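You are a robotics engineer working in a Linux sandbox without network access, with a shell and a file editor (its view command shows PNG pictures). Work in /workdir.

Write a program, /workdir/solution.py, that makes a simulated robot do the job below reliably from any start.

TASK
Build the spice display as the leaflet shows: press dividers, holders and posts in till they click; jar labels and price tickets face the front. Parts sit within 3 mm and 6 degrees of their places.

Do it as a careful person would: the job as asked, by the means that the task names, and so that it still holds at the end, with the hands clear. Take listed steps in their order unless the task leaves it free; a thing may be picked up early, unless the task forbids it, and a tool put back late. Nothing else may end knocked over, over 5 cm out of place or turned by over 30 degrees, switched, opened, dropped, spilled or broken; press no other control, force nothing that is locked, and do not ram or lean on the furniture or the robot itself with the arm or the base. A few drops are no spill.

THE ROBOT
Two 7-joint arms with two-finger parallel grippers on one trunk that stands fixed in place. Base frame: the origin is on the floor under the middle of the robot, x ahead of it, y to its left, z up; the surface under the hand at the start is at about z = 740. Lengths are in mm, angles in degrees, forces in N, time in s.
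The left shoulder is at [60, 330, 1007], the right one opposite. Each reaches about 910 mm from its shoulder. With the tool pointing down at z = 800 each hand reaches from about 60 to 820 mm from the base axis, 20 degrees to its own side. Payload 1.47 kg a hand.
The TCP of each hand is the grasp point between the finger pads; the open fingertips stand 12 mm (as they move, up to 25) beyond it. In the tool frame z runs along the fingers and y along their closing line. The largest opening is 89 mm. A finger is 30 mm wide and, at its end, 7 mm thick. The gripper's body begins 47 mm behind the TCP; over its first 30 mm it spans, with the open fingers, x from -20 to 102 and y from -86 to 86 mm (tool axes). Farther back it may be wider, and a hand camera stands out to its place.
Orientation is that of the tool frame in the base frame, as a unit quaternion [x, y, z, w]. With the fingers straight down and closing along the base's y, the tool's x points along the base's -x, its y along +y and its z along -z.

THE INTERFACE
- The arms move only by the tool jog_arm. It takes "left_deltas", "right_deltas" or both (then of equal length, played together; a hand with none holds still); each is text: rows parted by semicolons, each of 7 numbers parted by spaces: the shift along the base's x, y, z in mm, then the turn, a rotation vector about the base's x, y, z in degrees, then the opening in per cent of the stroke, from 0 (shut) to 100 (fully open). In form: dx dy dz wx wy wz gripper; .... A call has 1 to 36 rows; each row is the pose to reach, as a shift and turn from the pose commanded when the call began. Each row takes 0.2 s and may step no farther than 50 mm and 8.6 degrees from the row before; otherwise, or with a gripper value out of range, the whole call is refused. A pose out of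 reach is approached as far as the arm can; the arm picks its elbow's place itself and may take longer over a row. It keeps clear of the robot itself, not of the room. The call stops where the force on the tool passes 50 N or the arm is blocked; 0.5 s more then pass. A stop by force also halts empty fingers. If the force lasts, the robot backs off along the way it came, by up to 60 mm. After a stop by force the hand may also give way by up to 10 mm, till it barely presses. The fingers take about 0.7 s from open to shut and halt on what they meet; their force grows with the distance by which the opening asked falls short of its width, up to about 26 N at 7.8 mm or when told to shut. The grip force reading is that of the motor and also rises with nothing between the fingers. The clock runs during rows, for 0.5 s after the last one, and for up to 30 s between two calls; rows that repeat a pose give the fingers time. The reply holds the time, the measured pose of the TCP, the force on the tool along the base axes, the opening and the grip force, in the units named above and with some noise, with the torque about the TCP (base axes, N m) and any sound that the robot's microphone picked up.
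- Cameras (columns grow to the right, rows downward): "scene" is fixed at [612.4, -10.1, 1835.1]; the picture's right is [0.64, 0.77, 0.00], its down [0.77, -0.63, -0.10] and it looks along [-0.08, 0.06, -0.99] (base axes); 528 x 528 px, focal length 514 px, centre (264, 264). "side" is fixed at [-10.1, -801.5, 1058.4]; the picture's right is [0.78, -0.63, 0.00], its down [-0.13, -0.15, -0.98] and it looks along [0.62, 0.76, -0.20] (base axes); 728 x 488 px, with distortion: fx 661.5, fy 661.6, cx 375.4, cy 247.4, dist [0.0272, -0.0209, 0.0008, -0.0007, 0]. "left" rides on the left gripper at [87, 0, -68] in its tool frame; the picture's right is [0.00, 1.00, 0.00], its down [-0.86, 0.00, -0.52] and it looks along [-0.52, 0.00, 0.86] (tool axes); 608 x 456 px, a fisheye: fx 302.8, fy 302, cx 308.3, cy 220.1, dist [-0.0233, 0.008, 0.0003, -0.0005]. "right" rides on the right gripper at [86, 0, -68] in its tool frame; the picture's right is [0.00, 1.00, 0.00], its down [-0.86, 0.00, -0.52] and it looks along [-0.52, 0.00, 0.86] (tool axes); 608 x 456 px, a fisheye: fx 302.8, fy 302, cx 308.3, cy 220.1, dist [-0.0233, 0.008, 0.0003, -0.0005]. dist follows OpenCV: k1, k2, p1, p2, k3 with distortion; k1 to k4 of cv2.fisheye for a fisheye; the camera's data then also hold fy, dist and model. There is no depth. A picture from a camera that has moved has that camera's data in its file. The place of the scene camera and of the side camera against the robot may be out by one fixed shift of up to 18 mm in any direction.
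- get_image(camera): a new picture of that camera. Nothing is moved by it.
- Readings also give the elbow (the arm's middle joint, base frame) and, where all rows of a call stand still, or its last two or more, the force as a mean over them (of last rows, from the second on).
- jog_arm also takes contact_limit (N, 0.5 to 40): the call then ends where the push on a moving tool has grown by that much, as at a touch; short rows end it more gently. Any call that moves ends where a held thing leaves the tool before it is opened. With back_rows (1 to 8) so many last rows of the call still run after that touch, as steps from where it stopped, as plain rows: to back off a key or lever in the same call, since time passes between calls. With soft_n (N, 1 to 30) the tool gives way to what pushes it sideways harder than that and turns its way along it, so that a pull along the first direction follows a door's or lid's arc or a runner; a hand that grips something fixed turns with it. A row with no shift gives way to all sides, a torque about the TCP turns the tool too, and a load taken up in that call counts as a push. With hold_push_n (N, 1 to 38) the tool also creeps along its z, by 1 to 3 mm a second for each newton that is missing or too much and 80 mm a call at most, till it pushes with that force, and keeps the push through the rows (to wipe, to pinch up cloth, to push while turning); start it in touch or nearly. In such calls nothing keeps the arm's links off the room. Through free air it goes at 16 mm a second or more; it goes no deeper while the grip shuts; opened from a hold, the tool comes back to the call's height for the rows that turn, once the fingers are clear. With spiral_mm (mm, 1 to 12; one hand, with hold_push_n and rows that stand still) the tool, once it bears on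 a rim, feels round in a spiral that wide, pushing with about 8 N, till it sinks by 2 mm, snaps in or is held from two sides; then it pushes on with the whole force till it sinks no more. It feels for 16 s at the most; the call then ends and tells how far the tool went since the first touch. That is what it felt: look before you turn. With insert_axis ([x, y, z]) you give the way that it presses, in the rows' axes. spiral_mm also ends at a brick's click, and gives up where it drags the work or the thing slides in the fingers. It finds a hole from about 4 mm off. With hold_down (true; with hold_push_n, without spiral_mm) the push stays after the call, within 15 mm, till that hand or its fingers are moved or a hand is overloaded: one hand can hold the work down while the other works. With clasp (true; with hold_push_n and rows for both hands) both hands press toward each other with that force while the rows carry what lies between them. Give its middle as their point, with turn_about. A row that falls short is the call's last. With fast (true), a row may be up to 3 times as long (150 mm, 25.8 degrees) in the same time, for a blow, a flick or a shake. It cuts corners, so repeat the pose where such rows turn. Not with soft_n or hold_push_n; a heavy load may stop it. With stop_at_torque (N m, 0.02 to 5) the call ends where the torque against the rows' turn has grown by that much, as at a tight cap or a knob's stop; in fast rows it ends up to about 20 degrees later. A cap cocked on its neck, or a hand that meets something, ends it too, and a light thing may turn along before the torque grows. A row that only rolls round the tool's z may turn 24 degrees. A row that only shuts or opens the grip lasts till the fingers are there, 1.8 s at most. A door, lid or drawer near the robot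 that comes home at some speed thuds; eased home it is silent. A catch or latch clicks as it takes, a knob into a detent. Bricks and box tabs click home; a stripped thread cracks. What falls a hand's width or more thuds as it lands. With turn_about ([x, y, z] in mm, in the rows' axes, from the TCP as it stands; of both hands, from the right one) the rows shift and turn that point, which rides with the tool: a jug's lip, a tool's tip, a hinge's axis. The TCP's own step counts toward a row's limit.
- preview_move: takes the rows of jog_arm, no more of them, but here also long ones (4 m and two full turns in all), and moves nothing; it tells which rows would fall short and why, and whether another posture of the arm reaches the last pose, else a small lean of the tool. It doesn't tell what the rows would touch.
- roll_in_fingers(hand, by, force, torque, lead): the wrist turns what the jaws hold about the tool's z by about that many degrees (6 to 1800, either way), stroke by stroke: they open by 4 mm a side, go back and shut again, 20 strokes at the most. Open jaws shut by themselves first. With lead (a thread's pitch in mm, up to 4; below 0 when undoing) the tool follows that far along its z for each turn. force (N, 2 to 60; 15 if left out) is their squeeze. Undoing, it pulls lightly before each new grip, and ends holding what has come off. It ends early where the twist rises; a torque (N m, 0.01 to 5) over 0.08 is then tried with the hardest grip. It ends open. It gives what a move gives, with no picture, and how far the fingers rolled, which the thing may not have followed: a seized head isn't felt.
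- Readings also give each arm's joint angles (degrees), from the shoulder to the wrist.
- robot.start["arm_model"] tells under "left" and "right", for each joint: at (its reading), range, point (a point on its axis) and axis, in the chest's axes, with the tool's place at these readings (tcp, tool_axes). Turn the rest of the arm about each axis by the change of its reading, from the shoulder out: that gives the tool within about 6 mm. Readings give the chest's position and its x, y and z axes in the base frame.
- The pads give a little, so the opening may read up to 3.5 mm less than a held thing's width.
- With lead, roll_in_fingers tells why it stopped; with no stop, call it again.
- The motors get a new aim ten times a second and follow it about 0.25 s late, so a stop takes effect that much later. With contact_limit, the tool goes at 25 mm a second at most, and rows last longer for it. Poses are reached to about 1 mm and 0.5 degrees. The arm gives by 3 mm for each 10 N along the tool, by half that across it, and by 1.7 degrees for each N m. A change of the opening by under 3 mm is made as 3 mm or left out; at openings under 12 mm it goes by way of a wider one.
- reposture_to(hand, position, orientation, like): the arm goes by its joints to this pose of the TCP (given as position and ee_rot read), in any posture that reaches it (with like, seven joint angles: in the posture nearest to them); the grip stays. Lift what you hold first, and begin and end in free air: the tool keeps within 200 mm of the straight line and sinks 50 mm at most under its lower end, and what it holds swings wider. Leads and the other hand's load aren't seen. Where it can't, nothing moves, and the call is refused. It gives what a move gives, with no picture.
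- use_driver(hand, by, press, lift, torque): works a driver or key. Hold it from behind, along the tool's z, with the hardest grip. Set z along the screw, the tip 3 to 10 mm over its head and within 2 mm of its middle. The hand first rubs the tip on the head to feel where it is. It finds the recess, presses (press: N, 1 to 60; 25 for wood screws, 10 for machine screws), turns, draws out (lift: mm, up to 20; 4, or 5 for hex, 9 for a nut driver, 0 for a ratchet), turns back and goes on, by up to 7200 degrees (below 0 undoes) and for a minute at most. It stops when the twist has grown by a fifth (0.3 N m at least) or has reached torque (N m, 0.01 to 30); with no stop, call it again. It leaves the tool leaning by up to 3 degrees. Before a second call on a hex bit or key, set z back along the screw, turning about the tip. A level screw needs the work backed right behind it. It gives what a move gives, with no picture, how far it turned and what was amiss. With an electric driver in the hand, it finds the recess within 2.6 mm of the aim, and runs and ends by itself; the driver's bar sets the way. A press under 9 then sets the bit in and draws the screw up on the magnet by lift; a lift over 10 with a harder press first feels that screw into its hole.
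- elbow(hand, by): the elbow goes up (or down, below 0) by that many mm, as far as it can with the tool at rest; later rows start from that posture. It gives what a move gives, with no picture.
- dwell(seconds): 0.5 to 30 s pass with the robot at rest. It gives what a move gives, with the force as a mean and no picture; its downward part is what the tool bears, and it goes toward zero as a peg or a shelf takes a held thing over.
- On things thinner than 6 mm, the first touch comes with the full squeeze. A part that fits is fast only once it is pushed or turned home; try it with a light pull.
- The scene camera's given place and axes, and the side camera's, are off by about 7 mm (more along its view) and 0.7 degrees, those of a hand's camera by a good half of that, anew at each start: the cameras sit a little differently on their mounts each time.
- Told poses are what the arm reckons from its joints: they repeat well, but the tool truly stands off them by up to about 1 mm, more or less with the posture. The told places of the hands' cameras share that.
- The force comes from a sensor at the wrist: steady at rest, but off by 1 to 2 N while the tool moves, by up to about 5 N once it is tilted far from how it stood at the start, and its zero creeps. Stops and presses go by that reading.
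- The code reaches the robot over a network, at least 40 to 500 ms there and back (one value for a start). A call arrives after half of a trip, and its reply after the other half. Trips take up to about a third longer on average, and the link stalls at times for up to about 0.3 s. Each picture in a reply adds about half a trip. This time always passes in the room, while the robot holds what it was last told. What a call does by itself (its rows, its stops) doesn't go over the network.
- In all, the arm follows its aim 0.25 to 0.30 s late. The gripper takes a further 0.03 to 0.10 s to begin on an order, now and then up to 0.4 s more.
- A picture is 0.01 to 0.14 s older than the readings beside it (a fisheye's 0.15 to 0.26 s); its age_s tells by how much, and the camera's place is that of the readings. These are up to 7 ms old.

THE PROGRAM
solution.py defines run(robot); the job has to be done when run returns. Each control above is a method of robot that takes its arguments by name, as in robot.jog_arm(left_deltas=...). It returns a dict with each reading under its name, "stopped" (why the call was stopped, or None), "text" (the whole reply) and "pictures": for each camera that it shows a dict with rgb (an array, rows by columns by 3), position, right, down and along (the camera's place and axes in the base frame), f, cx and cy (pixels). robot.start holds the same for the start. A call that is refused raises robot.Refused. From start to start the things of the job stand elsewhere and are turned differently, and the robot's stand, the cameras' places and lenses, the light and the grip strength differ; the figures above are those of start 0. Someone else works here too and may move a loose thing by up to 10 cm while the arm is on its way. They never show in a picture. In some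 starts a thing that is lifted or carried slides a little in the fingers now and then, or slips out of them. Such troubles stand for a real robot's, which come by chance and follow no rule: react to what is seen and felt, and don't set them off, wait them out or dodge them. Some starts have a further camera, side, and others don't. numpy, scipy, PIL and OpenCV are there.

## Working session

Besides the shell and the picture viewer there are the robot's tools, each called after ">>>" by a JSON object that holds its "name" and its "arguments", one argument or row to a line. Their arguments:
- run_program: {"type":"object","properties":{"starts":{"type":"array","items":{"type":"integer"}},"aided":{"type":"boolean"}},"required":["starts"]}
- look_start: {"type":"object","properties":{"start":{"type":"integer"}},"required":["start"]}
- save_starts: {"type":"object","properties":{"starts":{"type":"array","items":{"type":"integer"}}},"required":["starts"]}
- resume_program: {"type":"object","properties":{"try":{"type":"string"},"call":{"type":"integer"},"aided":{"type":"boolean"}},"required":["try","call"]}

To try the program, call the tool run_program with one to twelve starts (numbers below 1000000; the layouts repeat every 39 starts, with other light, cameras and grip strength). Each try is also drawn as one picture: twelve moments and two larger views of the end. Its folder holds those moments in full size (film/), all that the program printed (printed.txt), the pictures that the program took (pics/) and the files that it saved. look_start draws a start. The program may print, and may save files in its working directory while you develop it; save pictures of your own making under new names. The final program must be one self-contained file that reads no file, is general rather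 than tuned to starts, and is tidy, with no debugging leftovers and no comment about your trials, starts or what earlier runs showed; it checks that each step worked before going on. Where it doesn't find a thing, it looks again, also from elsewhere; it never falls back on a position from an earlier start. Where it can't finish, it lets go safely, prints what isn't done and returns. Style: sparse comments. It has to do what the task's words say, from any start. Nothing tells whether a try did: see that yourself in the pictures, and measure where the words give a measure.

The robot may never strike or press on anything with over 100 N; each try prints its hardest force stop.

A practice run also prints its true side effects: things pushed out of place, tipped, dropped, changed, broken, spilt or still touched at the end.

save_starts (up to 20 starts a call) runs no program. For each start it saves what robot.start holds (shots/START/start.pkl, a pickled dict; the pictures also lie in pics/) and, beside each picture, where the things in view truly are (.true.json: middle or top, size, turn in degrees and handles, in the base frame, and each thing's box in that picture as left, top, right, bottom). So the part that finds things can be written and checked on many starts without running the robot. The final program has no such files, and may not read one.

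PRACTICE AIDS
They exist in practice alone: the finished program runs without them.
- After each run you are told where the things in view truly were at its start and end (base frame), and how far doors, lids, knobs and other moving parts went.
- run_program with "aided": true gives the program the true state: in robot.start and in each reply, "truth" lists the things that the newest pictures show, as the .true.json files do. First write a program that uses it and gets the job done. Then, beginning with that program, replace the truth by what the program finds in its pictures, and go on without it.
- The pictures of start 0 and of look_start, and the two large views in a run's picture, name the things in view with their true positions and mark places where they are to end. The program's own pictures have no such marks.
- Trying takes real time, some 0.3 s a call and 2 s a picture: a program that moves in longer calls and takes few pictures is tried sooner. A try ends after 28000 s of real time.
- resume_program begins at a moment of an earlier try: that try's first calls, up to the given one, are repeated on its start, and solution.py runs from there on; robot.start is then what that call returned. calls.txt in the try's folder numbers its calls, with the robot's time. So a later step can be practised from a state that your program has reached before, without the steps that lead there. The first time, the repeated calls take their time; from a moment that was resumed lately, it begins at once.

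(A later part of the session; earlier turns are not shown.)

```bash
cd /workdir; cat src/c_arms.py
```

```text
# ---------------------------------------------------------------- arms

CAMERA = np.array([86.4, 0, -68])
STROKE = 88.8
LINK_RADII, AMPLE = (65, 62, 50, 44), 8
LINK_SHAPES = [Shape([rod(r, -.6 * r, length)], 40) for r, length in zip(LINK_RADII, (330, 380, 150, 20))]
COLUMN = Shape([rod(75, -270, 75)], 40)


class Slipped(Trouble):
    """The part that an arm held has left the fingers."""

    def __init__(self, arm):
        super().__init__(f'the {arm.held} slipped out of the fingers')
        self.arm = arm


def eased(length, top):
    """Fractions of a way, one a row, with steps that grow to top and shrink again."""
    n = 1
    while (steps := np.minimum(np.minimum(np.arange(1, n + 1), np.arange(n, 0, -1)) / 3, 1)).sum() * top < length:
        n += 1
    return np.cumsum(steps) / steps.sum()


def same(a, b):
    return norm((a - b)[:3, 3]) < .3 and norm(rotvec(a @ inv(b))) < .2


def glide(a, b, laps=0, step=40.0):
    """Poses along the line from a to b; laps adds whole turns about the vertical."""
    relative = b[:3, :3] @ a[:3, :3].T
    twist = yaw_of(relative)
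    swing = rotvec(relative @ turn(Z, -twist))
    twist += 360 * laps
    shift = b[:3, 3] - a[:3, 3]
    rows = max(norm(shift) / step, np.hypot(twist, norm(swing)) / 7.8)
    return [pose(a[:3, 3] + t * shift, turn(swing, t) @ turn(Z, t * twist) @ a[:3, :3]) for t in eased(rows, 1)]


class Arm:
    def __init__(self, rig, side):
        self.rig, self.side = rig, side
        start = rig.robot.start
        model = start['arm_model'][side]
        chest = pose(start['chest position'], np.array(start['chest axes']).T)
        self.zero, self.limits = np.radians(model['at']), np.radians(model['range'])
        self.pivots, self.axes = moved(chest, model['point']), unit(np.array(model['axis']) @ chest[:3, :3].T)
        self.tool = chest @ pose(model['tcp'], Rotation.from_matrix(np.array(model['tool_axes']).T).as_matrix())
        self.cross = np.array([np.cross(np.eye(3), a) for a in self.axes])
        self.square = self.cross @ self.cross
        self.shoulder = self.pivots[1]
        self.outward = np.sign(self.shoulder[1])
        self.home = pose(self.shoulder + (440, 70 * self.outward, 10), tool_axes(180))
        self.column = Thing('column', pose(self.shoulder), shape=COLUMN)
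        self.opening = 100.0
        self.aim = self.held = self.grip = self.width = self.mount = None
        self.white = np.full(3, 170.0)

    def read(self, reply):
        value = lambda name: np.array(reply[f'{self.side}_{name}'], float)
        self.pose = pose(value('position'), Rotation.from_quat(value('ee_rot')).as_matrix())
        self.q, self.gap = np.radians(value('joint angles')), float(value('finger_gap'))
        self.force = value('contact_force')  #dev
        if self.aim is None:
            self.aim = self.pose
        if self.held:
            self.held.pose = self.pose @ self.grip

    @property
    def other(self):
        return next(arm for arm in self.rig.arms if arm is not self)

    # Kinematics

    def forward(self, q):
        d = (q - self.zero)[:, None, None]
        steps = np.eye(3) + np.sin(d) * self.cross + (1 - np.cos(d)) * self.square
        R, t, pivots, axes = np.eye(3), np.zeros(3), np.empty((7, 3)), np.empty((7, 3))
        for i in range(7):
            pivots[i], axes[i] = R @ self.pivots[i] + t, R @ self.axes[i]
            R = R @ steps[i]
            t = pivots[i] - R @ self.pivots[i]
        return pose(t, R) @ self.tool, pivots, axes

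    def solve(self, goal, q, upright=False):
        """Joint angles for the pose by least motion from q, as the controller finds them, or None."""
        for _ in range(25 if upright else 8):
            T, pivots, axes = self.forward(q)
            M = goal[:3, :3] @ T[:3, :3].T
            error = np.r_[(goal[:3, 3] - T[:3, 3]) / 300, (M - M.T)[[2, 0, 1], [1, 2, 0]] / 2]
            if norm(error) < 1.5e-3:
                return q
            J = np.r_[np.cross(axes, T[:3, 3] - pivots).T / 300, axes.T]
            J[:, 2] *= .3 if upright else 1
            step = J.T @ np.linalg.solve(J @ J.T + 1e-4 * np.eye(6), error)
            step[2] *= .3 if upright else 1
            q = q + step * min(1, .45 / abs(step).max())
        return None

    def slack(self, q):
        """Degrees to spare from the joints' limits, the stretched elbow and the straight wrist."""
        inside = np.minimum(q - self.limits[:, 0], self.limits[:, 1] - q).min()
        return min(np.degrees(inside), 2 * (np.degrees(q[3]) - 38), np.degrees(q[5]))

    def posture(self, goal):
        """An elbow-up posture that reaches the pose with ease, or None."""
        wrist = goal[:3, 3] - 247 * goal[:3, 2] - self.shoulder
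        if norm(wrist) > 725 or norm(wrist[:2]) < 170:
            return None
        q = np.radians([0, 20, 0, 95, 0, 65, 0])
        q[0] = np.arctan2(wrist[1], wrist[0]) * self.axes[0, 2]
        T, _, axes = self.forward(q)
        q[6] = np.radians(yaw_of(T[:3, :3].T @ goal[:3, :3])) * np.sign(axes[6] @ T[:3, 2])
        q = self.solve(goal, q, upright=True)
        if q is not None:
            q[6] = np.radians(wrap(np.degrees(q[6])))
        return q if q is not None and self.slack(q) > 14 else None

    def joints(self, q):
        T, pivots, _ = self.forward(q)
        return np.r_[pivots[[1, 3, 4, 6]], [T[:3, 3] - 160 * T[:3, 2]]]

    def bodies(self, camera=True):
        """The hand and the links as things."""
        joints = self.joints(self.q)
        things = [Thing('hand', self.pose, shape=gripper(round(self.gap), camera))]
        for a, b, shape in zip(joints, joints[1:], LINK_SHAPES):
            R = Rotation.align_vectors([b - a], [Z])[0].as_matrix()
            things.append(Thing('link', pose(a, R), shape=shape))
        return things

    # Clearance

    def link_room(self, q, obstacles):
        """How far the links keep from the obstacles, up to ample."""
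        joints = self.joints(q)
        return min(self.rig.room(np.linspace(a, b, int(norm(b - a) // 40) + 2), obstacles, radius + AMPLE) - radius
                   for a, b, radius in zip(joints, joints[1:], LINK_RADII))

    def room(self, T, obstacles, within):
        """How far the hand and its load keep from the obstacles at that pose."""
        points = gripper(round(self.gap), True).points
        if self.held:
            points = np.r_[points, moved(self.grip, self.held.shape.points)]
        return self.rig.room(moved(T, points), obstacles + [self.column, self.other.column], within)

    def obstacles(self):
        return [t for t in self.rig.things if t.pose is not None and t is not self.held] + self.other.bodies()

    def route(self, goal):
        """The poses of the lowest way up, across and down to the goal that the arm can follow, or None."""
        obstacles, start = self.obstacles(), self.aim
        margins = (min(self.room(start, obstacles, 5), 5) - 1, 14, min(self.room(goal, obstacles, 5), 5) - 1)
        level = lambda T, z: shifted(T, max(z - T[2, 3], 0) * Z)
        lowest = min(start[2, 3], goal[2, 3])
        if not self.held and norm((goal - start)[:2, 3]) > 60:
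            lowest = max(lowest, self.rig.table + 135)
        for draw, rise, laps in itertools.product((0, 70, 160), (0, 15, 30, 50, 75, 105, 140, 190, 250), (0, 1, -1)):
            z = lowest + rise
            a, b = level(start, z), level(goal, z)
            if abs(yaw_of(b[:3, :3] @ a[:3, :3].T) + 360 * laps) > 350:
                continue
            across = glide(a, b, laps, 25 if draw else 40)
            for t, T in zip(np.linspace(0, 1, len(across) + 1)[1:], across):
                T[:2, 3] += draw * np.sin(np.pi * t) * unit((self.shoulder - T[:3, 3])[:2])
            legs = [glide(start, a, step=20), across, glide(b, goal, step=20)]
            if self.passable(legs, margins, obstacles):
                return [T for leg, first in zip(legs, (start, a, b)) if not same(first, leg[-1]) for T in leg + leg[-1:]]
        return None

    def passable(self, legs, margins, obstacles):
        if any(self.room(leg[-1], obstacles, max(margins)) < max(margins) for leg in legs[:-1]):
            return False
        q, postures, least = self.q, [], min(5, self.slack(self.q) - .5)
        for T in itertools.chain(*legs):
            q = self.solve(T, q)
            if q is None or self.slack(q) < least:
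                return False
            postures.append(q)
        before = self.pose
        for leg, margin in zip(legs, margins):
            for T in leg:
                if any(self.room(U, obstacles, margin + 1) < margin for U in (T, shifted(T, (before - T)[:3, 3] / 2))):
                    return False
                before = T
        least = self.link_room(self.q, obstacles) - 2
        return all(self.link_room(q, obstacles) >= least for q in postures[::-2])

    # Motion

    def jog(self, poses, **options):
        """Plays the poses; tells whether a touch ended it."""
        rows = [np.r_[T[:3, 3] - self.aim[:3, 3], rotvec(T[:3, :3] @ self.aim[:3, :3].T), self.opening] for T in poses]
        text = ';'.join(' '.join(f'{v:.3f}' for v in row) for row in rows)
        stopped = self.rig.call('jog_arm', **{f'{self.side}_deltas': text}, **options)['stopped']
        # The arm comes to rest up to a millimetre off its aim, so the aim is only eased toward the reading.
        off, turned = (self.pose - poses[-1])[:3, 3], rotvec(self.pose @ inv(poses[-1]))
        self.aim = self.pose
        if not stopped and norm(off) < 1.8 and norm(turned) < 1.2:
            self.aim = pose(poses[-1][:3, 3] + off / 4, turn(turned, .25) @ poses[-1][:3, :3])
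        if self.held and ('left the tool' in (stopped or '') or self.gap < self.width - 5):
            raise Slipped(self)
        if stopped and not options:
            raise Trouble(stopped)
        return bool(stopped)

    def follow(self, poses):
        while poses:
            n = next((i for i, T in enumerate(poses[:36]) if norm(rotvec(T @ inv(self.aim))) > 170), 36)
            part, poses = poses[:n], poses[n:]
            self.jog(part)
            if norm(part[-1][:3, 3] - self.pose[:3, 3]) > 15:
                raise Trouble(f'the {self.side} arm fell short')

    def line(self, goal, step=20.0):
        if not same(self.aim, goal):
            self.follow(glide(self.aim, goal, step=step) + [goal])

    def feel(self, way, force, speed):
        """Moves by that vector, at most speed mm a row, till the push has grown by force."""
        n = int(np.clip(np.ceil(norm(way) / speed), 1, 35))
        return self.jog([shifted(self.aim, way * i / n) for i in [*range(1, n + 1), n]], contact_limit=force)

    def set_gap(self, gap, rows=1):
        self.opening = float(np.clip(100 * gap / STROKE, 0, 100))
        self.jog([self.aim] * rows)

    def straighten(self):
        """Brings the elbow back over the arm's line; the tool may sway, so this needs free air."""
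        like = self.posture(self.pose)
        if like is not None and abs(like - self.q).max() > np.radians(20):
            self.rig.call('reposture_to', hand=self.side, position=self.pose[:3, 3].tolist(), like=np.degrees(like).tolist(),
                          orientation=Rotation.from_matrix(self.pose[:3, :3]).as_quat().tolist())
            self.aim = self.pose

    def tidy(self):
        if self.held or abs(self.q[2]) < np.radians(45):
            return
        like = self.posture(self.pose)
        if like is None or abs(like - self.q).max() > np.radians(80) or self.room(self.pose, self.obstacles(), 60) < 60:
            self.park()
        else:
            self.straighten()

    def travel(self, goal):
        if not self.other.held and norm((goal - self.other.pose)[:2, 3]) < 125:
            self.other.park()
        self.tidy()
        way = self.route(goal)
        for arm in (self.other, self):
            if way is None and not arm.parked() and (arm is self or not arm.held):
                arm.park()
                way = self.route(goal)
        if way is None:
            raise Trouble(f'the {self.side} arm has no free way')
        self.follow(way)

    def parked(self):
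        return norm(self.pose[:3, 3] - self.home[:3, 3]) < 20

    def go_home(self):
        for goal in (self.home, pose(self.home[:3, 3], self.pose[:3, :3])):
            if (way := self.route(goal)) is not None:
                self.follow(way)
                self.straighten()
                return True
        return False

    def back_off(self):
        """Moves a little in whichever direction gains most room; tells whether any was free."""
        obstacles = self.obstacles()
        margin = min(self.room(self.aim, obstacles, 5), 5) - 1
        goals = [shifted(self.aim, 70 * unit(d)) for d in itertools.product((0, -1, 1), (self.outward, 0), (1, 0, -1)) if any(d)]
        free = [T for T in goals if self.passable([glide(self.aim, T, step=15)], [margin], obstacles)]
        if free:
            self.line(max(free, key=lambda T: self.room(T, obstacles, 50) - norm((T - self.home)[:3, 3]) / 3))
        return bool(free)

    def park(self):
        for _ in range(4):
            if self.go_home():
                return
            if (self.other.held or self.other.parked() or not self.other.go_home()) and not self.back_off():
                break
        raise Trouble(f'the {self.side} arm has no free way home')

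    # Camera

    def look(self):
        view = View(self.rig.picture(self.side))
        view.anchor = pose(self.pose[:3, 3], view.pose[:3, :3])
        if self.mount is None:
            self.mount = inv(view.anchor) @ view.pose
        view.pose, view.white = view.anchor @ self.mount, self.white
        view.blockers = self.bodies(camera=False) + self.other.bodies()
        note('look', self, view)  #dev
        return view

    def viewpoint(self, target, azimuth, elevation, distance, lean):
        """The tool pose that puts the camera on that side of the target, the fingers leaning toward it."""
        eye = target + distance * (np.cos(np.radians(elevation)) * heading(azimuth) + np.sin(np.radians(elevation)) * Z)
        R = tool_axes(azimuth + 180, lean)
        return pose(eye - R @ CAMERA, R)

    def watch(self, target, azimuths, elevation=55, distance=230, stray=60, fresh=False, part=None, points=None):
        """Looks at the target from as near to one of the azimuths as is free and shows those points of the part."""
        @functools.cache
        def misplaced(*eye):
            d = eye - target
            off = min(abs(wrap(np.degrees(np.arctan2(d[1], d[0])) - a)) for a in azimuths) * (elevation < 85)
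            hidden = 1 - unhidden(np.array(eye), moved(part.pose, points), solid).mean() if part else 0
            return off / 15 + 9 * (off > stray + 1) + abs(90 - angle(d, Z) - elevation) / 8 + abs(norm(d) - distance) / 40 + 9 * hidden

        def misfit(T):
            eye = moved(T, CAMERA)
            return misplaced(*eye.round()) + (angle(target - eye, T[:3, :3] @ (-.42, 0, .91)) / 20) ** 2

        self.tidy()
        obstacles, tries = self.obstacles(), 0
        solid = [t for t in obstacles if t.kind != 'zone' and t is not part]
        obstacles += [Thing(t.kind, shifted(t.pose, h * Z), shape=t.shape) for t in self.other.bodies() for h in (-20, 45)]
        options = [] if fresh else [(misfit(self.pose) - 1.2, self.pose)]
        for centre, da, de, dd, aim in itertools.product(azimuths, range(-stray, stray + 1, 15), (0, -10, 12, 25),
                                                         (0, 45, 100), (10, 25, 40)):
            lean = 90 - (elevation + de) - aim
            if elevation + de <= 90 and -30 <= lean <= 50:
                T = self.viewpoint(target, centre + da, elevation + de, distance + dd, lean)
                options.append((misfit(T) + abs(da) / 60 + abs(lean) / 40 + norm(rotvec(T @ inv(self.pose))) / 150, T))
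        for cost, T in sorted(options, key=lambda option: option[0]):
            if cost > 15 or tries == 12:
                break
            q = self.q if T is self.pose else self.posture(T)
            if q is None or self.room(T, obstacles, 16) < (8 if T is self.pose else 16) or self.link_room(q, obstacles) < AMPLE:
                continue
            if T is self.pose:
                return self.look()
            if (way := self.route(T)) is not None:
                self.follow(way)
                return self.look()
            tries += 1
            if tries == 3 and not self.parked() and self.go_home():
                return self.watch(target, azimuths, elevation, distance, stray, True, part, points)
        return None


class Rig:
    """The robot and what is known of the things round it."""

    def __init__(self, robot):
        self.robot, self.things, self.table, self.clicks = robot, [], 740.0, 0
        self.arms = [Arm(self, side) for side in ('left', 'right')]
        for arm in self.arms:
            arm.read(robot.start)

    def call(self, control, **arguments):
        try:
            reply = getattr(self.robot, control)(**arguments)
        except self.robot.Refused as refusal:
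            raise Trouble(f'{control} was refused: {refusal}')
        for arm in self.arms:
            arm.read(reply)
        self.clicks += sum('snap' in line or 'click' in line for line in reply['text'].split('\n') if 'heard' in line)
        note('call', self, control, arguments, reply)  #dev
        return reply

    def picture(self, camera):
        return self.robot.get_image(camera=camera)['pictures'][camera]

    def room(self, points, obstacles, within):
        lo, hi = points.min(0), points.max(0)
        least = min(within, lo[2] - self.table)
        for thing in obstacles:
            centre = thing.centre
            if norm(centre - np.clip(centre, lo, hi)) < thing.shape.radius + within:
                least = min(least, thing.distance(points, within))
        return least
```

```bash
cd /workdir; cat src/e_look.py; cat src/f_job.py
```

```text
# ---------------------------------------------------------------- keeping track of things

ZONE = Shape([box((-200, 170), 480, (-18, 140)), Prism([(0, 120), (0, 400), (330, 400), (330, 250)], -400, 400, axis=1)], 50)
MAT_SLOTS = {'divider': MAT_DIVIDERS, 'post': MAT_POSTS, 'holder': MAT_HOLDERS}
SURE = {'post': .7, 'ticket': .9, 'jar': .88}


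class Scene(Rig):
    """Finds the things on the table and keeps their poses up to date."""

    def __init__(self, robot):
        super().__init__(robot)
        self.base = self.lanes = None
        self.mats = {}
        self.parts = [Thing('jar', colour=c) for c in COLOURS for _ in JAR_ROWS] + [Thing('sign')]
        self.parts += [Thing(kind) for kind, slots in MAT_SLOTS.items() for _ in slots] + [Thing('ticket', colour=c) for c in COLOURS]
        self.things += self.parts

    def known(self, but=None):
        return [t for t in self.things if t.pose is not None and t is not but and t.kind != 'zone']

    def nearest_arms(self, point):
        return sorted((arm for arm in self.arms if not arm.held), key=lambda arm: norm(arm.shoulder - point))

    def overview(self):
        view = View(self.picture('scene'))
        view.blockers = [body for arm in self.arms for body in arm.bodies()]
        note('look', self, view)  #dev
        return view

    def find_base(self):
        """A view that shows the base's holes, and the base's rough pose."""
        for arm in self.arms:
            arm.park()
        looks = [self.overview] + [functools.partial(arm.watch, np.array([x, y * arm.outward, self.table]), [180], 70, 400)
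                                   for x, y in ((550, 0), (700, 100), (450, 250)) for arm in self.arms]
        for look in looks:
            if view := look():
                count, T = match_holes(view, self.table + TABLE_TO_BASE)
                if count > 8:
                    return view, T
        raise Trouble('the base was not found')

    def survey(self):
        first, T = self.find_base()
        self.base, zone = Thing('base', T), Thing('zone', pose(T[:3, 3]), shape=ZONE)
        self.things += [self.base, zone]
        first.white = plate_colour([first], T)
        rough = sorted(find_mats([first], self.base, self.table), key=lambda M: -M[1, 3])
        if len(rough) < 2:
            rough = [T @ flat(-20, y, TABLE_TO_MAT - TABLE_TO_BASE) for y in (300, -300)]
        plate, sides = [], []
        for arm, M in zip(self.arms, rough):
            own = np.degrees(np.arctan2(*(arm.shoulder - T[:3, 3])[1::-1]))
            plate.append([view for aim, azimuth, elevation, distance in (
                ((0, 0, 0), own, 45, 290), ((-30, 40, 0), own - 80, 70, 250), ((0, -50, 0), own, 88, 230),
                ((-30, -40, 0), own + 80, 70, 250), ((-20, 50, 0), 180, 55, 250))
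                if (view := arm.watch(moved(T, aim), [azimuth], elevation, distance, stray=30, fresh=True))])
            sides.append([view for aim, azimuth, elevation, distance in (
                ((30, 0, 0), -90 * arm.outward, 65, 270), ((0, 0, 0), 180, 45, 300), ((0, 0, 0), 180, 75, 330),
                ((40, 60 * arm.outward, 0), 90 * arm.outward, 65, 270))
                if (view := arm.watch(moved(M, aim), [azimuth], elevation, distance, fresh=True))])
            arm.park()
        self.base.pose, mounts, counts = calibrate(plate, T)
        if min(counts) < 3:
            raise Trouble('the hand cameras did not see the base well enough')
        self.table = self.base.pose[2, 3] - TABLE_TO_BASE
        for arm, mount, near, far in zip(self.arms, mounts, plate, sides):
            arm.mount, arm.white = mount, plate_colour(near, self.base.pose)
            for view in near + far:
                view.pose, view.white = view.anchor @ mount, arm.white
        first.pose = shifted(first.pose, (self.base.pose - T)[:3, 3])
        self.lay_out(first, sum(plate, []), sides)
        self.things.remove(zone)

    def lay_out(self, first, plate, sides):
        """Finds the mats, the leaflet and the parts in the survey's views."""
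        mats = find_mats([first] + sum(sides, []), self.base, self.table)
        if len(mats) < 2:
            raise Trouble('the two mats were not found')
        views = {id(M): max(sides, key=lambda side: -norm(side[0].eye - M[:3, 3])) for M in mats}
        warmth = lambda M: sum(level_map(seen := views[id(M)], [likeness(v, c) for v in seen], M[:3, 3] + 84 * Z, 130, 5)[0].sum()
                               for c in ('red', 'yellow'))
        for kind, M in zip(('parts mat', 'jar mat'), sorted(mats, key=warmth)):
            mat = self.mats[kind] = Thing(kind, M)
            mat.views = views[id(M)]
            mat.pose = fit(mat, mat.views, self.known(), (6, 6, 0, 0, 0, 2))[0]
            self.things.append(mat)
        leaflet, met = find_leaflet([first] + plate[::2], self.known(), self.base, self.table)
        self.things.append(leaflet)
        self.lanes = lane_colours(leaflet, plate, self.known(leaflet))
        for azimuth, arm in itertools.product((0, 25), self.arms):
            if not self.lanes and (view := arm.watch(moved(leaflet.pose, (20, -105, 40)), [yaw_of(leaflet.pose) + 180 + azimuth], 40, 280)):
                leaflet.pose = find_leaflet([first, view], self.known(leaflet), self.base, self.table)[0].pose
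                self.lanes = lane_colours(leaflet, [view], self.known(leaflet))
        if not self.lanes:
            raise Trouble("the leaflet's plan could not be read")
        slots = {kind: list(places) for kind, places in MAT_SLOTS.items()}
        for part in self.parts:
            mat = self.mats['jar mat' if part.colour else 'parts mat']
            part.last, others = mat.pose[:3, 3], self.known()
            while part.pose is None and slots.get(part.kind):
                seen = Sighting(Blotch(part, mat.views, others), others, mat.pose @ pose(slots[part.kind].pop(0)), (1, 1, .3, .3, .3, 1))
                part.pose = seen.pose if seen.worth > .5 else None
            if part.pose is None:
                self.spot(part, mat.views, part.last, 320)
        for part in self.parts:
            if part.pose is None:
                self.hunt(part)
        note('layout', *[f'\n{t} {ps(t.pose)}' for t in self.things])  #dev

    def spot(self, part, views, centre, reach):
        found = search(part, views, self.known(part), self.table, centre, reach)
        if found and found.worth > SURE.get(part.kind, .85):
            part.pose, part.views = found.pose, list(views)
            self.read_print(part)
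            note('found', part, part.pose, found.worth)  #dev
            return True
        return False

    def hunt(self, part):
        """Looks for a lost part from several sides, near where it last was and then farther off."""
        part.pose, views = None, []
        places = [part.last] + [t.pose[:3, 3] + (0, y, 0) for t in (*self.mats.values(), self.base) for y in (110, -110)]
        for centre in sorted(places, key=lambda place: norm(place - part.last)):
            centre = np.r_[centre[:2], self.table + 20]
            for azimuth, elevation in ((180, 80), (90, 55), (-90, 55), (180, 45)):
                for arm in self.nearest_arms(centre):
                    if view := arm.watch(centre, [azimuth], elevation, 280, fresh=True):
                        views = views[-2:] + [view]
                        break
                if len(views) > 1 and self.spot(part, views, centre, 220):
                    return self.review(views, part)
        raise Trouble(f'the {part} was not found')

    def read_print(self, part):
        """Turns the part's pose to match its label or print, and tells whether that is beyond doubt."""
        others = self.known(part)
        if part.kind == 'jar':
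            degrees, margin = label_turn(part, part.pose, part.views, others)
            part.pose = part.pose @ flat(0, 0, 0, degrees)
        elif part.kind in ('ticket', 'sign'):
            part.pose, margin = upright_print(part, part.pose, part.views, others)
        else:
            return True
        note('print', part, part.pose, margin)  #dev
        return margin > 2.5

    def study(self, part):
        """Takes further looks till the part's label or print is beyond doubt."""
        for i in range(4):
            if self.read_print(part):
                return
            lying = abs(part.pose[2, 2]) < .7
            normal = heading(180 + (LABEL * (-1) ** i if part.kind == 'jar' else 180 * (i % 2)))
            points = normal * (part.shape.hi[0] + 3) + np.linspace(.3, .6, 4)[:, None] * part.shape.hi * Z
            azimuth = np.degrees(np.arctan2(*(part.pose[:3, :3] @ normal)[1::-1]))
            for arm in self.nearest_arms(part.centre)[:1]:
                view = (arm.watch(part.centre, [azimuth], 75, 200, 90, True) if lying
                        else arm.watch(part.centre, [azimuth], 42, 200, 45, True, part, points))
                if view and not self.confirm(part, view):
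                    self.hunt(part)

    def confirm(self, part, view):
        """Corrects a resting part's pose by a new view, or finds where it has been moved; tells whether it was found."""
        others, part.last, spread = self.known(part), part.centre, (2, 2, .3, .3, .3, 2.5)
        seen = Sighting(Blotch(part, [view], others), others, part.pose, spread)
        if seen.worth > SURE.get(part.kind, .85) - .15 and norm(moved(seen.pose, part.shape.centre) - part.last) < 4:
            part.views = part.views + [view]
            part.pose = Sighting(Blotch(part, part.views[-3:], others), others, seen.pose, spread).pose
            return True
        return self.spot(part, [view], part.last, 130)

    def review(self, views, but=None):
        """Looks again for the loose parts that these views do not show where they were."""
        for part in self.parts:
            if part.pose is None or part is but or part.placed or any(part is arm.held for arm in self.arms):
                continue
            near = [view for view in views if norm(view.eye - part.centre) < 330 and view.inside(view.project(part.centre), 25)]
            if near and part.kind != 'post' and Blotch(part, near, self.known(part)).share(part.pose) < -.1:
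                note('gone', part, part.pose)  #dev
                part.last = part.centre
                self.spot(part, near, part.last, 130)

    def anchor(self, view):
        """Shifts the view's camera so that the base and what is fixed in it fall where the picture shows them."""
        riders = [t for t in self.parts if t.placed and t.kind in ('divider', 'post')]
        T, met, length = fit(self.base, [view], self.known(self.base), (1.5, 1.5, 1.5, 0, 0, 0), riders=riders)
        if met > .45 and length > 100:
            view.pose = shifted(view.pose, (self.base.pose - T)[:3, 3])
        return view


# ---------------------------------------------------------------- handling

def offset(part, goal):
    """How far the part's lower end is from where the goal has it, and by how many degrees it is turned."""
    foot = [(0, 0, part.shape.lo[2])] if part.kind in ROUND else part.shape.corners[part.shape.corners[:, 2] <= 0]
    degrees = angle(part.pose[:3, 2], goal[:3, 2]) if part.kind == 'post' else norm(rotvec(part.pose @ inv(goal)))
    return norm(moved(part.pose, foot) - moved(goal, foot)).max(), degrees


def upright(part):
    return part.pose[2, 2] > .9


class Hands(Scene):
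    """Takes parts up, passes them from hand to hand and puts them aside."""

    def holder_of(self, part):
        return next((arm for arm in self.arms if arm.held is part), None)

    def plan_for(self, part, goals, without=()):
        holding = None
        if arm := self.holder_of(part):
            holding = Stance(arm, Grasp(part.kind, inv(arm.grip), arm.width), part.pose, False)
            holding.cost = holding.extra = 0.0
            holding.grasp.possible = True
        return plan(self.arms, part, goals, [t for t in self.known(part) if t not in without], holding)

    def fetch(self, part, goals, make_way=True):
        """Brings the part into a hand that can set it down at one of the goals; returns that hand's stance there."""
        for _ in range(8):
            if part.pose is None:
                self.hunt(part)
            if not self.holder_of(part):
                self.study(part)
            way = self.plan_for(part, goals)
            if way is None and not make_way:
                break
            if way is None:
                self.make_way(part, goals)
                continue
            note('plan', part, part.pose, way.cost, way.pick.arm.side, pt(way.pick.tcp), way.pick.gap, way.place.arm.side, pt(way.place.tcp), way.place.gap)  #dev
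            if self.holder_of(part) or self.pick(part, way.pick):
                if way.meet is not None:
                    self.hand_over(part, way)
                return way.place
        raise Trouble(f'the {part} could not be taken up')

    def pick(self, part, stance):
        """Takes the part up, unless a last look shows that it has moved."""
        arm, grasp = stance.arm, stance.grasp
        arm.set_gap(stance.gap)
        arm.travel(stance.hover())
        view = arm.look()
        if not self.confirm(part, view):
            part.pose = None
            return False
        self.review([view], part)
        options = [Stance(arm, grasp, part.pose @ flat(0, 0, 0, yaw), False) for yaw in TURNS.get(part.kind, (0,))]
        now = min(options, key=lambda s: norm(rotvec(s.tcp @ inv(stance.tcp))))
        if (norm((now.tcp - stance.tcp)[:3, 3]) > 6 or norm(rotvec(now.tcp @ inv(stance.tcp))) > 16
                or now.judge(self.known(part)) == np.inf):
            return False
        if now.gap != stance.gap:
            arm.set_gap(now.gap)
        arm.line(now.hover())
        self.grasp(arm, part, now.tcp, grasp)
        if arm.feel(now.way * (36 if part.kind == 'post' else 14), 25, 5):
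            self.let_go(arm, now.gap, now.way)
            raise Trouble(f'the {part} would not come up')
        return True

    def grasp(self, arm, part, tcp, grasp):
        start, gap = arm.aim, arm.opening * STROKE / 100
        touched = arm.feel((tcp - start)[:3, 3], 7, 5) and norm((tcp - arm.pose)[:3, 3]) > 3
        if not touched:
            arm.set_gap(0, 3)
        if touched or not max(grasp.width - 4.5, .6) < arm.gap < grasp.width + 2.5:
            missed = f'the fingers did not close on the {part} ({arm.gap:.1f} mm)'
            arm.set_gap(gap, 2)
            arm.line(start)
            if not self.holder_of(part):
                part.last, part.pose = part.centre, None
            raise Trouble(missed)
        off = inv(arm.pose) @ tcp
        arm.held, arm.width = part, grasp.width
        arm.grip = pose(off[:3, 3] * (1, 0, 1), turn(Y, rotvec(off)[1])) @ inv(grasp.tcp)
        part.placed, part.views = False, []

    def let_go(self, arm, gap, way):
        """Opens and draws back till the fingertips are clear of the part."""
        part, arm.held = arm.held, None
        arm.set_gap(gap, 3)
        reach = (moved(part.pose, part.shape.corners) @ way).max() - (moved(arm.pose, gripper(round(gap)).corners) @ way).min()
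        arm.line(shifted(arm.aim, way * min(reach + 25, 75)), 12)

    def hand_over(self, part, way):
        giver, taker, grasp = way.pick.arm, way.place.arm, way.place.grasp
        if not taker.parked():
            taker.park()
        giver.travel(way.meet @ inv(giver.grip))
        taker.set_gap(grasp.width + 16)
        taker.travel(backed(part.pose @ grasp.tcp, 55))
        self.measure(giver, [giver.look(), taker.look()], 1)
        taker.line(backed(part.pose @ grasp.tcp, 45))
        self.grasp(taker, part, part.pose @ grasp.tcp, grasp)
        self.let_go(giver, giver.width + 16, -giver.pose[:3, 2])
        giver.park()

    def measure(self, arm, views, doubt):
        """Finds how the part sits in the fingers; tells whether it was seen."""
        part, others = arm.held, self.known(arm.held)
        fits = [fit(part, views, others, np.array([3, 1, 4, 1.5, 4, 2]) * share, arm.pose[:3, :3]) for share in (doubt, doubt / 3)]
        T, met, length = max(fits, key=lambda result: result[1])
        if met < .4 or length < 40:
            return False
        if part.kind == 'jar':
            degrees, margin = label_turn(part, T, views, others)
            note('label', degrees, margin)  #dev
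            T = T @ flat(0, 0, 0, degrees * (margin > 1.5))
        part.pose, arm.grip = T, inv(arm.pose) @ T
        return True

    def spots(self, part):
        """Poses at rest on the mats that are clear of all else, the handiest first."""
        others = [t for t in self.known(part) if t.kind not in FLOORS]
        stands = part.kind in ('jar', 'sign')
        R = self.base.pose[:3, :3] if stands else part.pose[:3, :3]
        options = []
        for mat, x, y, yaw in itertools.product(self.mats.values(), range(-110, 111, 22), range(-88, 89, 22), (0, 90)):
            T = pose(moved(mat.pose, (x, y, 0)), turn(Z, yaw) @ R)
            T[:3, 3] -= np.r_[(T[:3, :3] @ part.shape.centre)[:2], (part.shape.corners @ R[2]).min()]
            points = moved(T, part.shape.corners)
            if (abs(moved(inv(mat.pose), points)[:, :2]) > mat.shape.hi[:2] - 5).any():
                continue
            points = moved(T, part.shape.points[::4])
            room = min(t.distance(points, 70) for t in others)
            if room > 12 and mat.distance(points + 8 * Z, 8) > 7.5:
                arm = min(self.arms, key=lambda arm: norm(arm.shoulder - part.centre))
                options.append((norm((T[:3, 3] - arm.shoulder)[:2]) / 100 - room / 15 + yaw / 200, T))
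        chosen = []
        for _, T in sorted(options, key=lambda option: option[0]):
            if all(norm((T - U)[:3, 3]) > 60 or norm(rotvec(T @ inv(U))) > 45 for U in chosen):
                chosen.append(T)
        return chosen[:8]

    def put_aside(self, part, spot):
        stance = self.fetch(part, [spot], make_way=False)
        arm = stance.arm
        arm.travel(shifted(stance.where, 20 * Z) @ inv(arm.grip))
        if not arm.feel(-26 * Z, 3, 1.5):
            arm.feel(-6 * Z, 3, 1)
        self.let_go(arm, stance.gap, Z)
        part.pose = at_rest(part, part.pose, self.known(part), self.table)
        if not self.confirm(part, arm.look()):
            part.pose = None

    def make_way(self, part, goals):
        """Moves what is in the way, or the part itself, so that the part can then be brought to a goal."""
        nearness = lambda t: min(apart(t, Thing(part.kind, T), 140) for T in (part.pose, *goals))
        loose = sorted((t for t in self.known(part) if t in self.parts and not t.placed
                        and (t.kind in ('jar', 'sign') or not upright(t)) and nearness(t) < 140), key=nearness)
        if loose and not self.holder_of(part) and self.plan_for(part, goals, loose):
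            blocker = next((t for t in loose if self.plan_for(part, goals, [t])), loose[0])
            for spot in self.spots(blocker):
                if apart(Thing(blocker.kind, spot), part, 60) > nearness(blocker) + 15 and self.plan_for(blocker, [spot]):
                    note('aside', blocker, spot)  #dev
                    return self.put_aside(blocker, spot)
        if part.kind in ('jar', 'sign') or not upright(part):
            for spot in self.spots(part):
                if self.plan_for(part, [spot]) and plan(self.arms, Thing(part.kind, spot), goals, self.known(part)):
                    note('aside', part, spot)  #dev
                    return self.put_aside(part, spot)
        if upright(part) or self.holder_of(part):
            raise Trouble(f'there is no way to bring the {part} to its place')
        self.drag(part, goals)

    def drag(self, part, goals):
        """Slides a lying part out of a tight place, under the shut fingertips."""
        others = self.known(part)
        floor = lambda point: floor_under(point, others, self.table)
        top = np.r_[part.centre[:2], moved(part.pose, part.shape.corners)[:, 2].max() + fingertip(0)]
        for length, degrees in itertools.product((22, 45), range(0, 360, 45)):
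            shift = length * heading(degrees)
            path = [Thing(part.kind, shifted(part.pose, shift * t + 2 * Z)) for t in (.3, .6, 1)]
            if (floor(top + shift) != floor(top) or any(apart(there, t) < .5 for there in path for t in others)
                    or not plan(self.arms, Thing(part.kind, shifted(part.pose, shift)), goals, others)):
                continue
            for arm, yaw in itertools.product(self.nearest_arms(top), range(0, 360, 45)):
                T = pose(top, tool_axes(180 + yaw))
                hands = [moved(shifted(T, d + 3 * Z), gripper(0).points) for d in (0, shift / 2, shift)]
                if arm.posture(T) is not None and min(self.room(points, others, 3) for points in hands) > 1.5:
                    note('drag', part, shift)  #dev
                    arm.set_gap(0)
                    arm.travel(shifted(T, 20 * Z))
                    arm.feel(-26 * Z, 2.5, 1.5)
                    arm.jog([shifted(arm.aim, shift * t) for t in np.clip(np.linspace(-.3, 1, 20), 0, 1)], hold_push_n=4)
                    arm.line(shifted(arm.aim, 45 * Z))
                    part.last, part.pose = part.centre + shift, None
                    return
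        raise Trouble(f'there is no way to grip the {part}')

    def recover(self, trouble, keep=None):
        """Frees the hands of all but the part to keep, and lifts them clear."""
        for arm in self.arms:
            with contextlib.suppress(Trouble):
                if isinstance(trouble, Slipped) and trouble.arm is arm and (part := arm.held):
                    part.last, part.pose, arm.held = part.centre, None, None
                    arm.set_gap(arm.width + 16)
                    arm.feel(40 * Z, 15, 5)
                elif arm.held and arm.held is not keep:
                    self.put_down(arm)

    def put_down(self, arm):
        """Sets what the hand holds on a mat, or failing that on whatever is under it."""
        part = arm.held
        with contextlib.suppress(Trouble):
            spot = next((T for T in self.spots(part) if self.plan_for(part, [T])), None)
            if spot is not None:
                return self.put_aside(part, spot)
        if arm := self.holder_of(part):
            for _ in range(4):
                if arm.feel(-90 * Z, 4, 2.5):
                    break
            self.let_go(arm, arm.width + 12, Z)
            part.last, part.pose = part.centre, None


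# ---------------------------------------------------------------- the job

# How far above its seat a part first meets what takes it.
ENTRY = {'divider': 8, 'post': 10, 'holder': 8, 'ticket': 18, 'jar': 40, 'sign': 18}
PRESSED = ('divider', 'post', 'holder')


class Step:
    def __init__(self, name, kind, colour, place):
        self.name, self.kind, self.colour, self.place = name, kind, colour, pose(place)
        self.part = None


class Job(Hands):
    def steps(self):
        """The leaflet's steps in their order."""
        lanes = list(zip(self.lanes, LANES))
        return ([Step(f'divider {i}', 'divider', None, p) for i, p in enumerate(DIVIDER_PLACES, 1)]
                + [Step(f'post {i}', 'post', None, p) for i, p in enumerate(POST_PLACES, 1)]
                + [Step(f'holder {i}', 'holder', None, (HOLDER_X, y, 0)) for i, y in enumerate(LANES, 1)]
                + [Step(f'{colour} ticket', 'ticket', colour, (HOLDER_X, y, TICKET_Z)) for colour, y in lanes]
                + [Step(f'{row} {colour} jar', 'jar', colour, (x, y, 0))
                   for row, x in zip(('back', 'front'), JAR_ROWS) for colour, y in (lanes[0], lanes[2], lanes[1])]
                + [Step('sign', 'sign', None, SIGN_PLACE)])

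    def install(self, step):
        note('STEP', step.name, DEV['t'], DEV['calls'], time.process_time(), time.time() - DEV['wall'])  #dev
        for left in range(6)[::-1]:
            try:
                step.part = step.part or self.choose(step)
                stance = self.fetch(step.part, [self.base.pose @ step.place])
                self.seat(stance)
                return self.inspect(step.part, stance, strict=left > 2)
            except Trouble as trouble:
                note('TROUBLE', trouble)  #dev
                self.recover(trouble, step.part if left % 2 else None)
                if not left:
                    raise

    def choose(self, step):
        """Of the parts that would do, the easiest."""
        spare = [t for t in self.parts if (t.kind, t.colour) == (step.kind, step.colour) and not t.placed]
        if len(spare) == 1:
            return spare[0]
        ways = [t.pose is not None and self.plan_for(t, [self.base.pose @ step.place]) for t in spare]
        return spare[int(np.argmin([way.cost if way else 99 for way in ways]))]

    def observe(self, arm, part, goal, height):
        """Both hands' views of the part; the free hand looks along the line on which the fingers close, if it can."""
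        azimuths = np.degrees(np.arctan2(*arm.pose[1::-1, 1])) + np.array([0, 180])
        if part.kind == 'jar':
            azimuths = yaw_of(goal) + np.array([125, -125])
        points = np.outer((-.95, -.8, .8, .95), part.shape.hi * (1, 1, 0)) + height * Z
        view = arm.other.watch(moved(goal, (0, 0, 30)), azimuths, 38, 290 if part.kind == 'sign' else 250, 75, part=part, points=points)
        return [self.anchor(view) for view in (view, arm.look()) if view]

    def align(self, arm, goal):
        """Brings the held part just over its goal, as both hands' cameras see it."""
        part = arm.held
        for i in range(4):
            over = shifted(goal, (ENTRY[part.kind] + (6 if i else 11)) * Z)
            (arm.travel if norm((over - part.pose)[:2, 3]) > 12 else arm.line)(over @ inv(arm.grip))
            views = self.observe(arm, part, goal, 18 * (part.kind == 'jar'))
            seen = len(views) > 1 and (self.measure(arm, views, .5 if i else 1) or self.measure(arm, views, 2.5))
            distance, degrees = offset(part, over)
            note('align', i, part.pose, distance, degrees, seen, [view.id for view in views])  #dev
            if len(views) > 1 and not seen and arm.gap < .6:
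                raise Slipped(arm)
            if distance < 2.5 and degrees < 2.5:
                break
        arm.line(shifted(goal, (ENTRY[part.kind] + 3) * Z) @ inv(arm.grip))

    def seat(self, stance):
        arm, goal, part = stance.arm, stance.where, stance.arm.held
        height = lambda: part.pose[2, 3] - goal[2, 3]
        for attempt in range(4):
            self.align(arm, goal)
            clicks, pressed = self.clicks, part.kind in PRESSED
            if attempt % 2 and part.kind != 'jar':
                arm.jog([arm.aim] * 3, hold_push_n=28 if pressed else 8, spiral_mm=3, insert_axis=[0, 0, -1])
            elif pressed:
                arm.feel(-(height() + 22) * Z, 22 + 4 * attempt, 1.5)
            else:
                arm.feel(-(height() + .8) * Z, 5, 2.5 if part.kind == 'jar' else 1.5)
            home = self.clicks > clicks if pressed else height() < 3.5
            note('seat', part, home, part.pose, goal)  #dev
            if home:
                return self.let_go(arm, stance.gap, Z)
            if arm.feel((ENTRY[part.kind] + 10 - height()) * Z, 6, 2) and pressed and height() < 3:
                return self.let_go(arm, stance.gap, Z)
        raise Trouble(f'the {part} would not go in')

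    def inspect(self, part, stance, strict):
        """Checks by sight that the part is where it belongs."""
        goal = part.pose = stance.where
        views = self.observe(stance.arm, part, goal, .7 * part.shape.hi[2])
        others = self.known(part)
        seen = Sighting(Blotch(part, views, others), others, goal, (1.5, 1.5, 1, 2, 2, 2))
        part.pose, part.views, part.last = seen.pose, views, part.centre
        self.read_print(part)
        distance, degrees = offset(part, goal)
        note('inspect', part, part.pose, distance, degrees, seen.worth, [view.id for view in views])  #dev
        part.pose, part.placed = goal, True


def run(robot):
    job = Job(robot)
    try:
        job.survey()
        for step in job.steps():
            job.install(step)
    except Trouble as trouble:
        print('Not finished:', trouble)
    note('END', DEV['t'], DEV['calls'], time.process_time(), time.time() - DEV['wall'])  #dev
    for arm in job.arms:
        arm.park()
```

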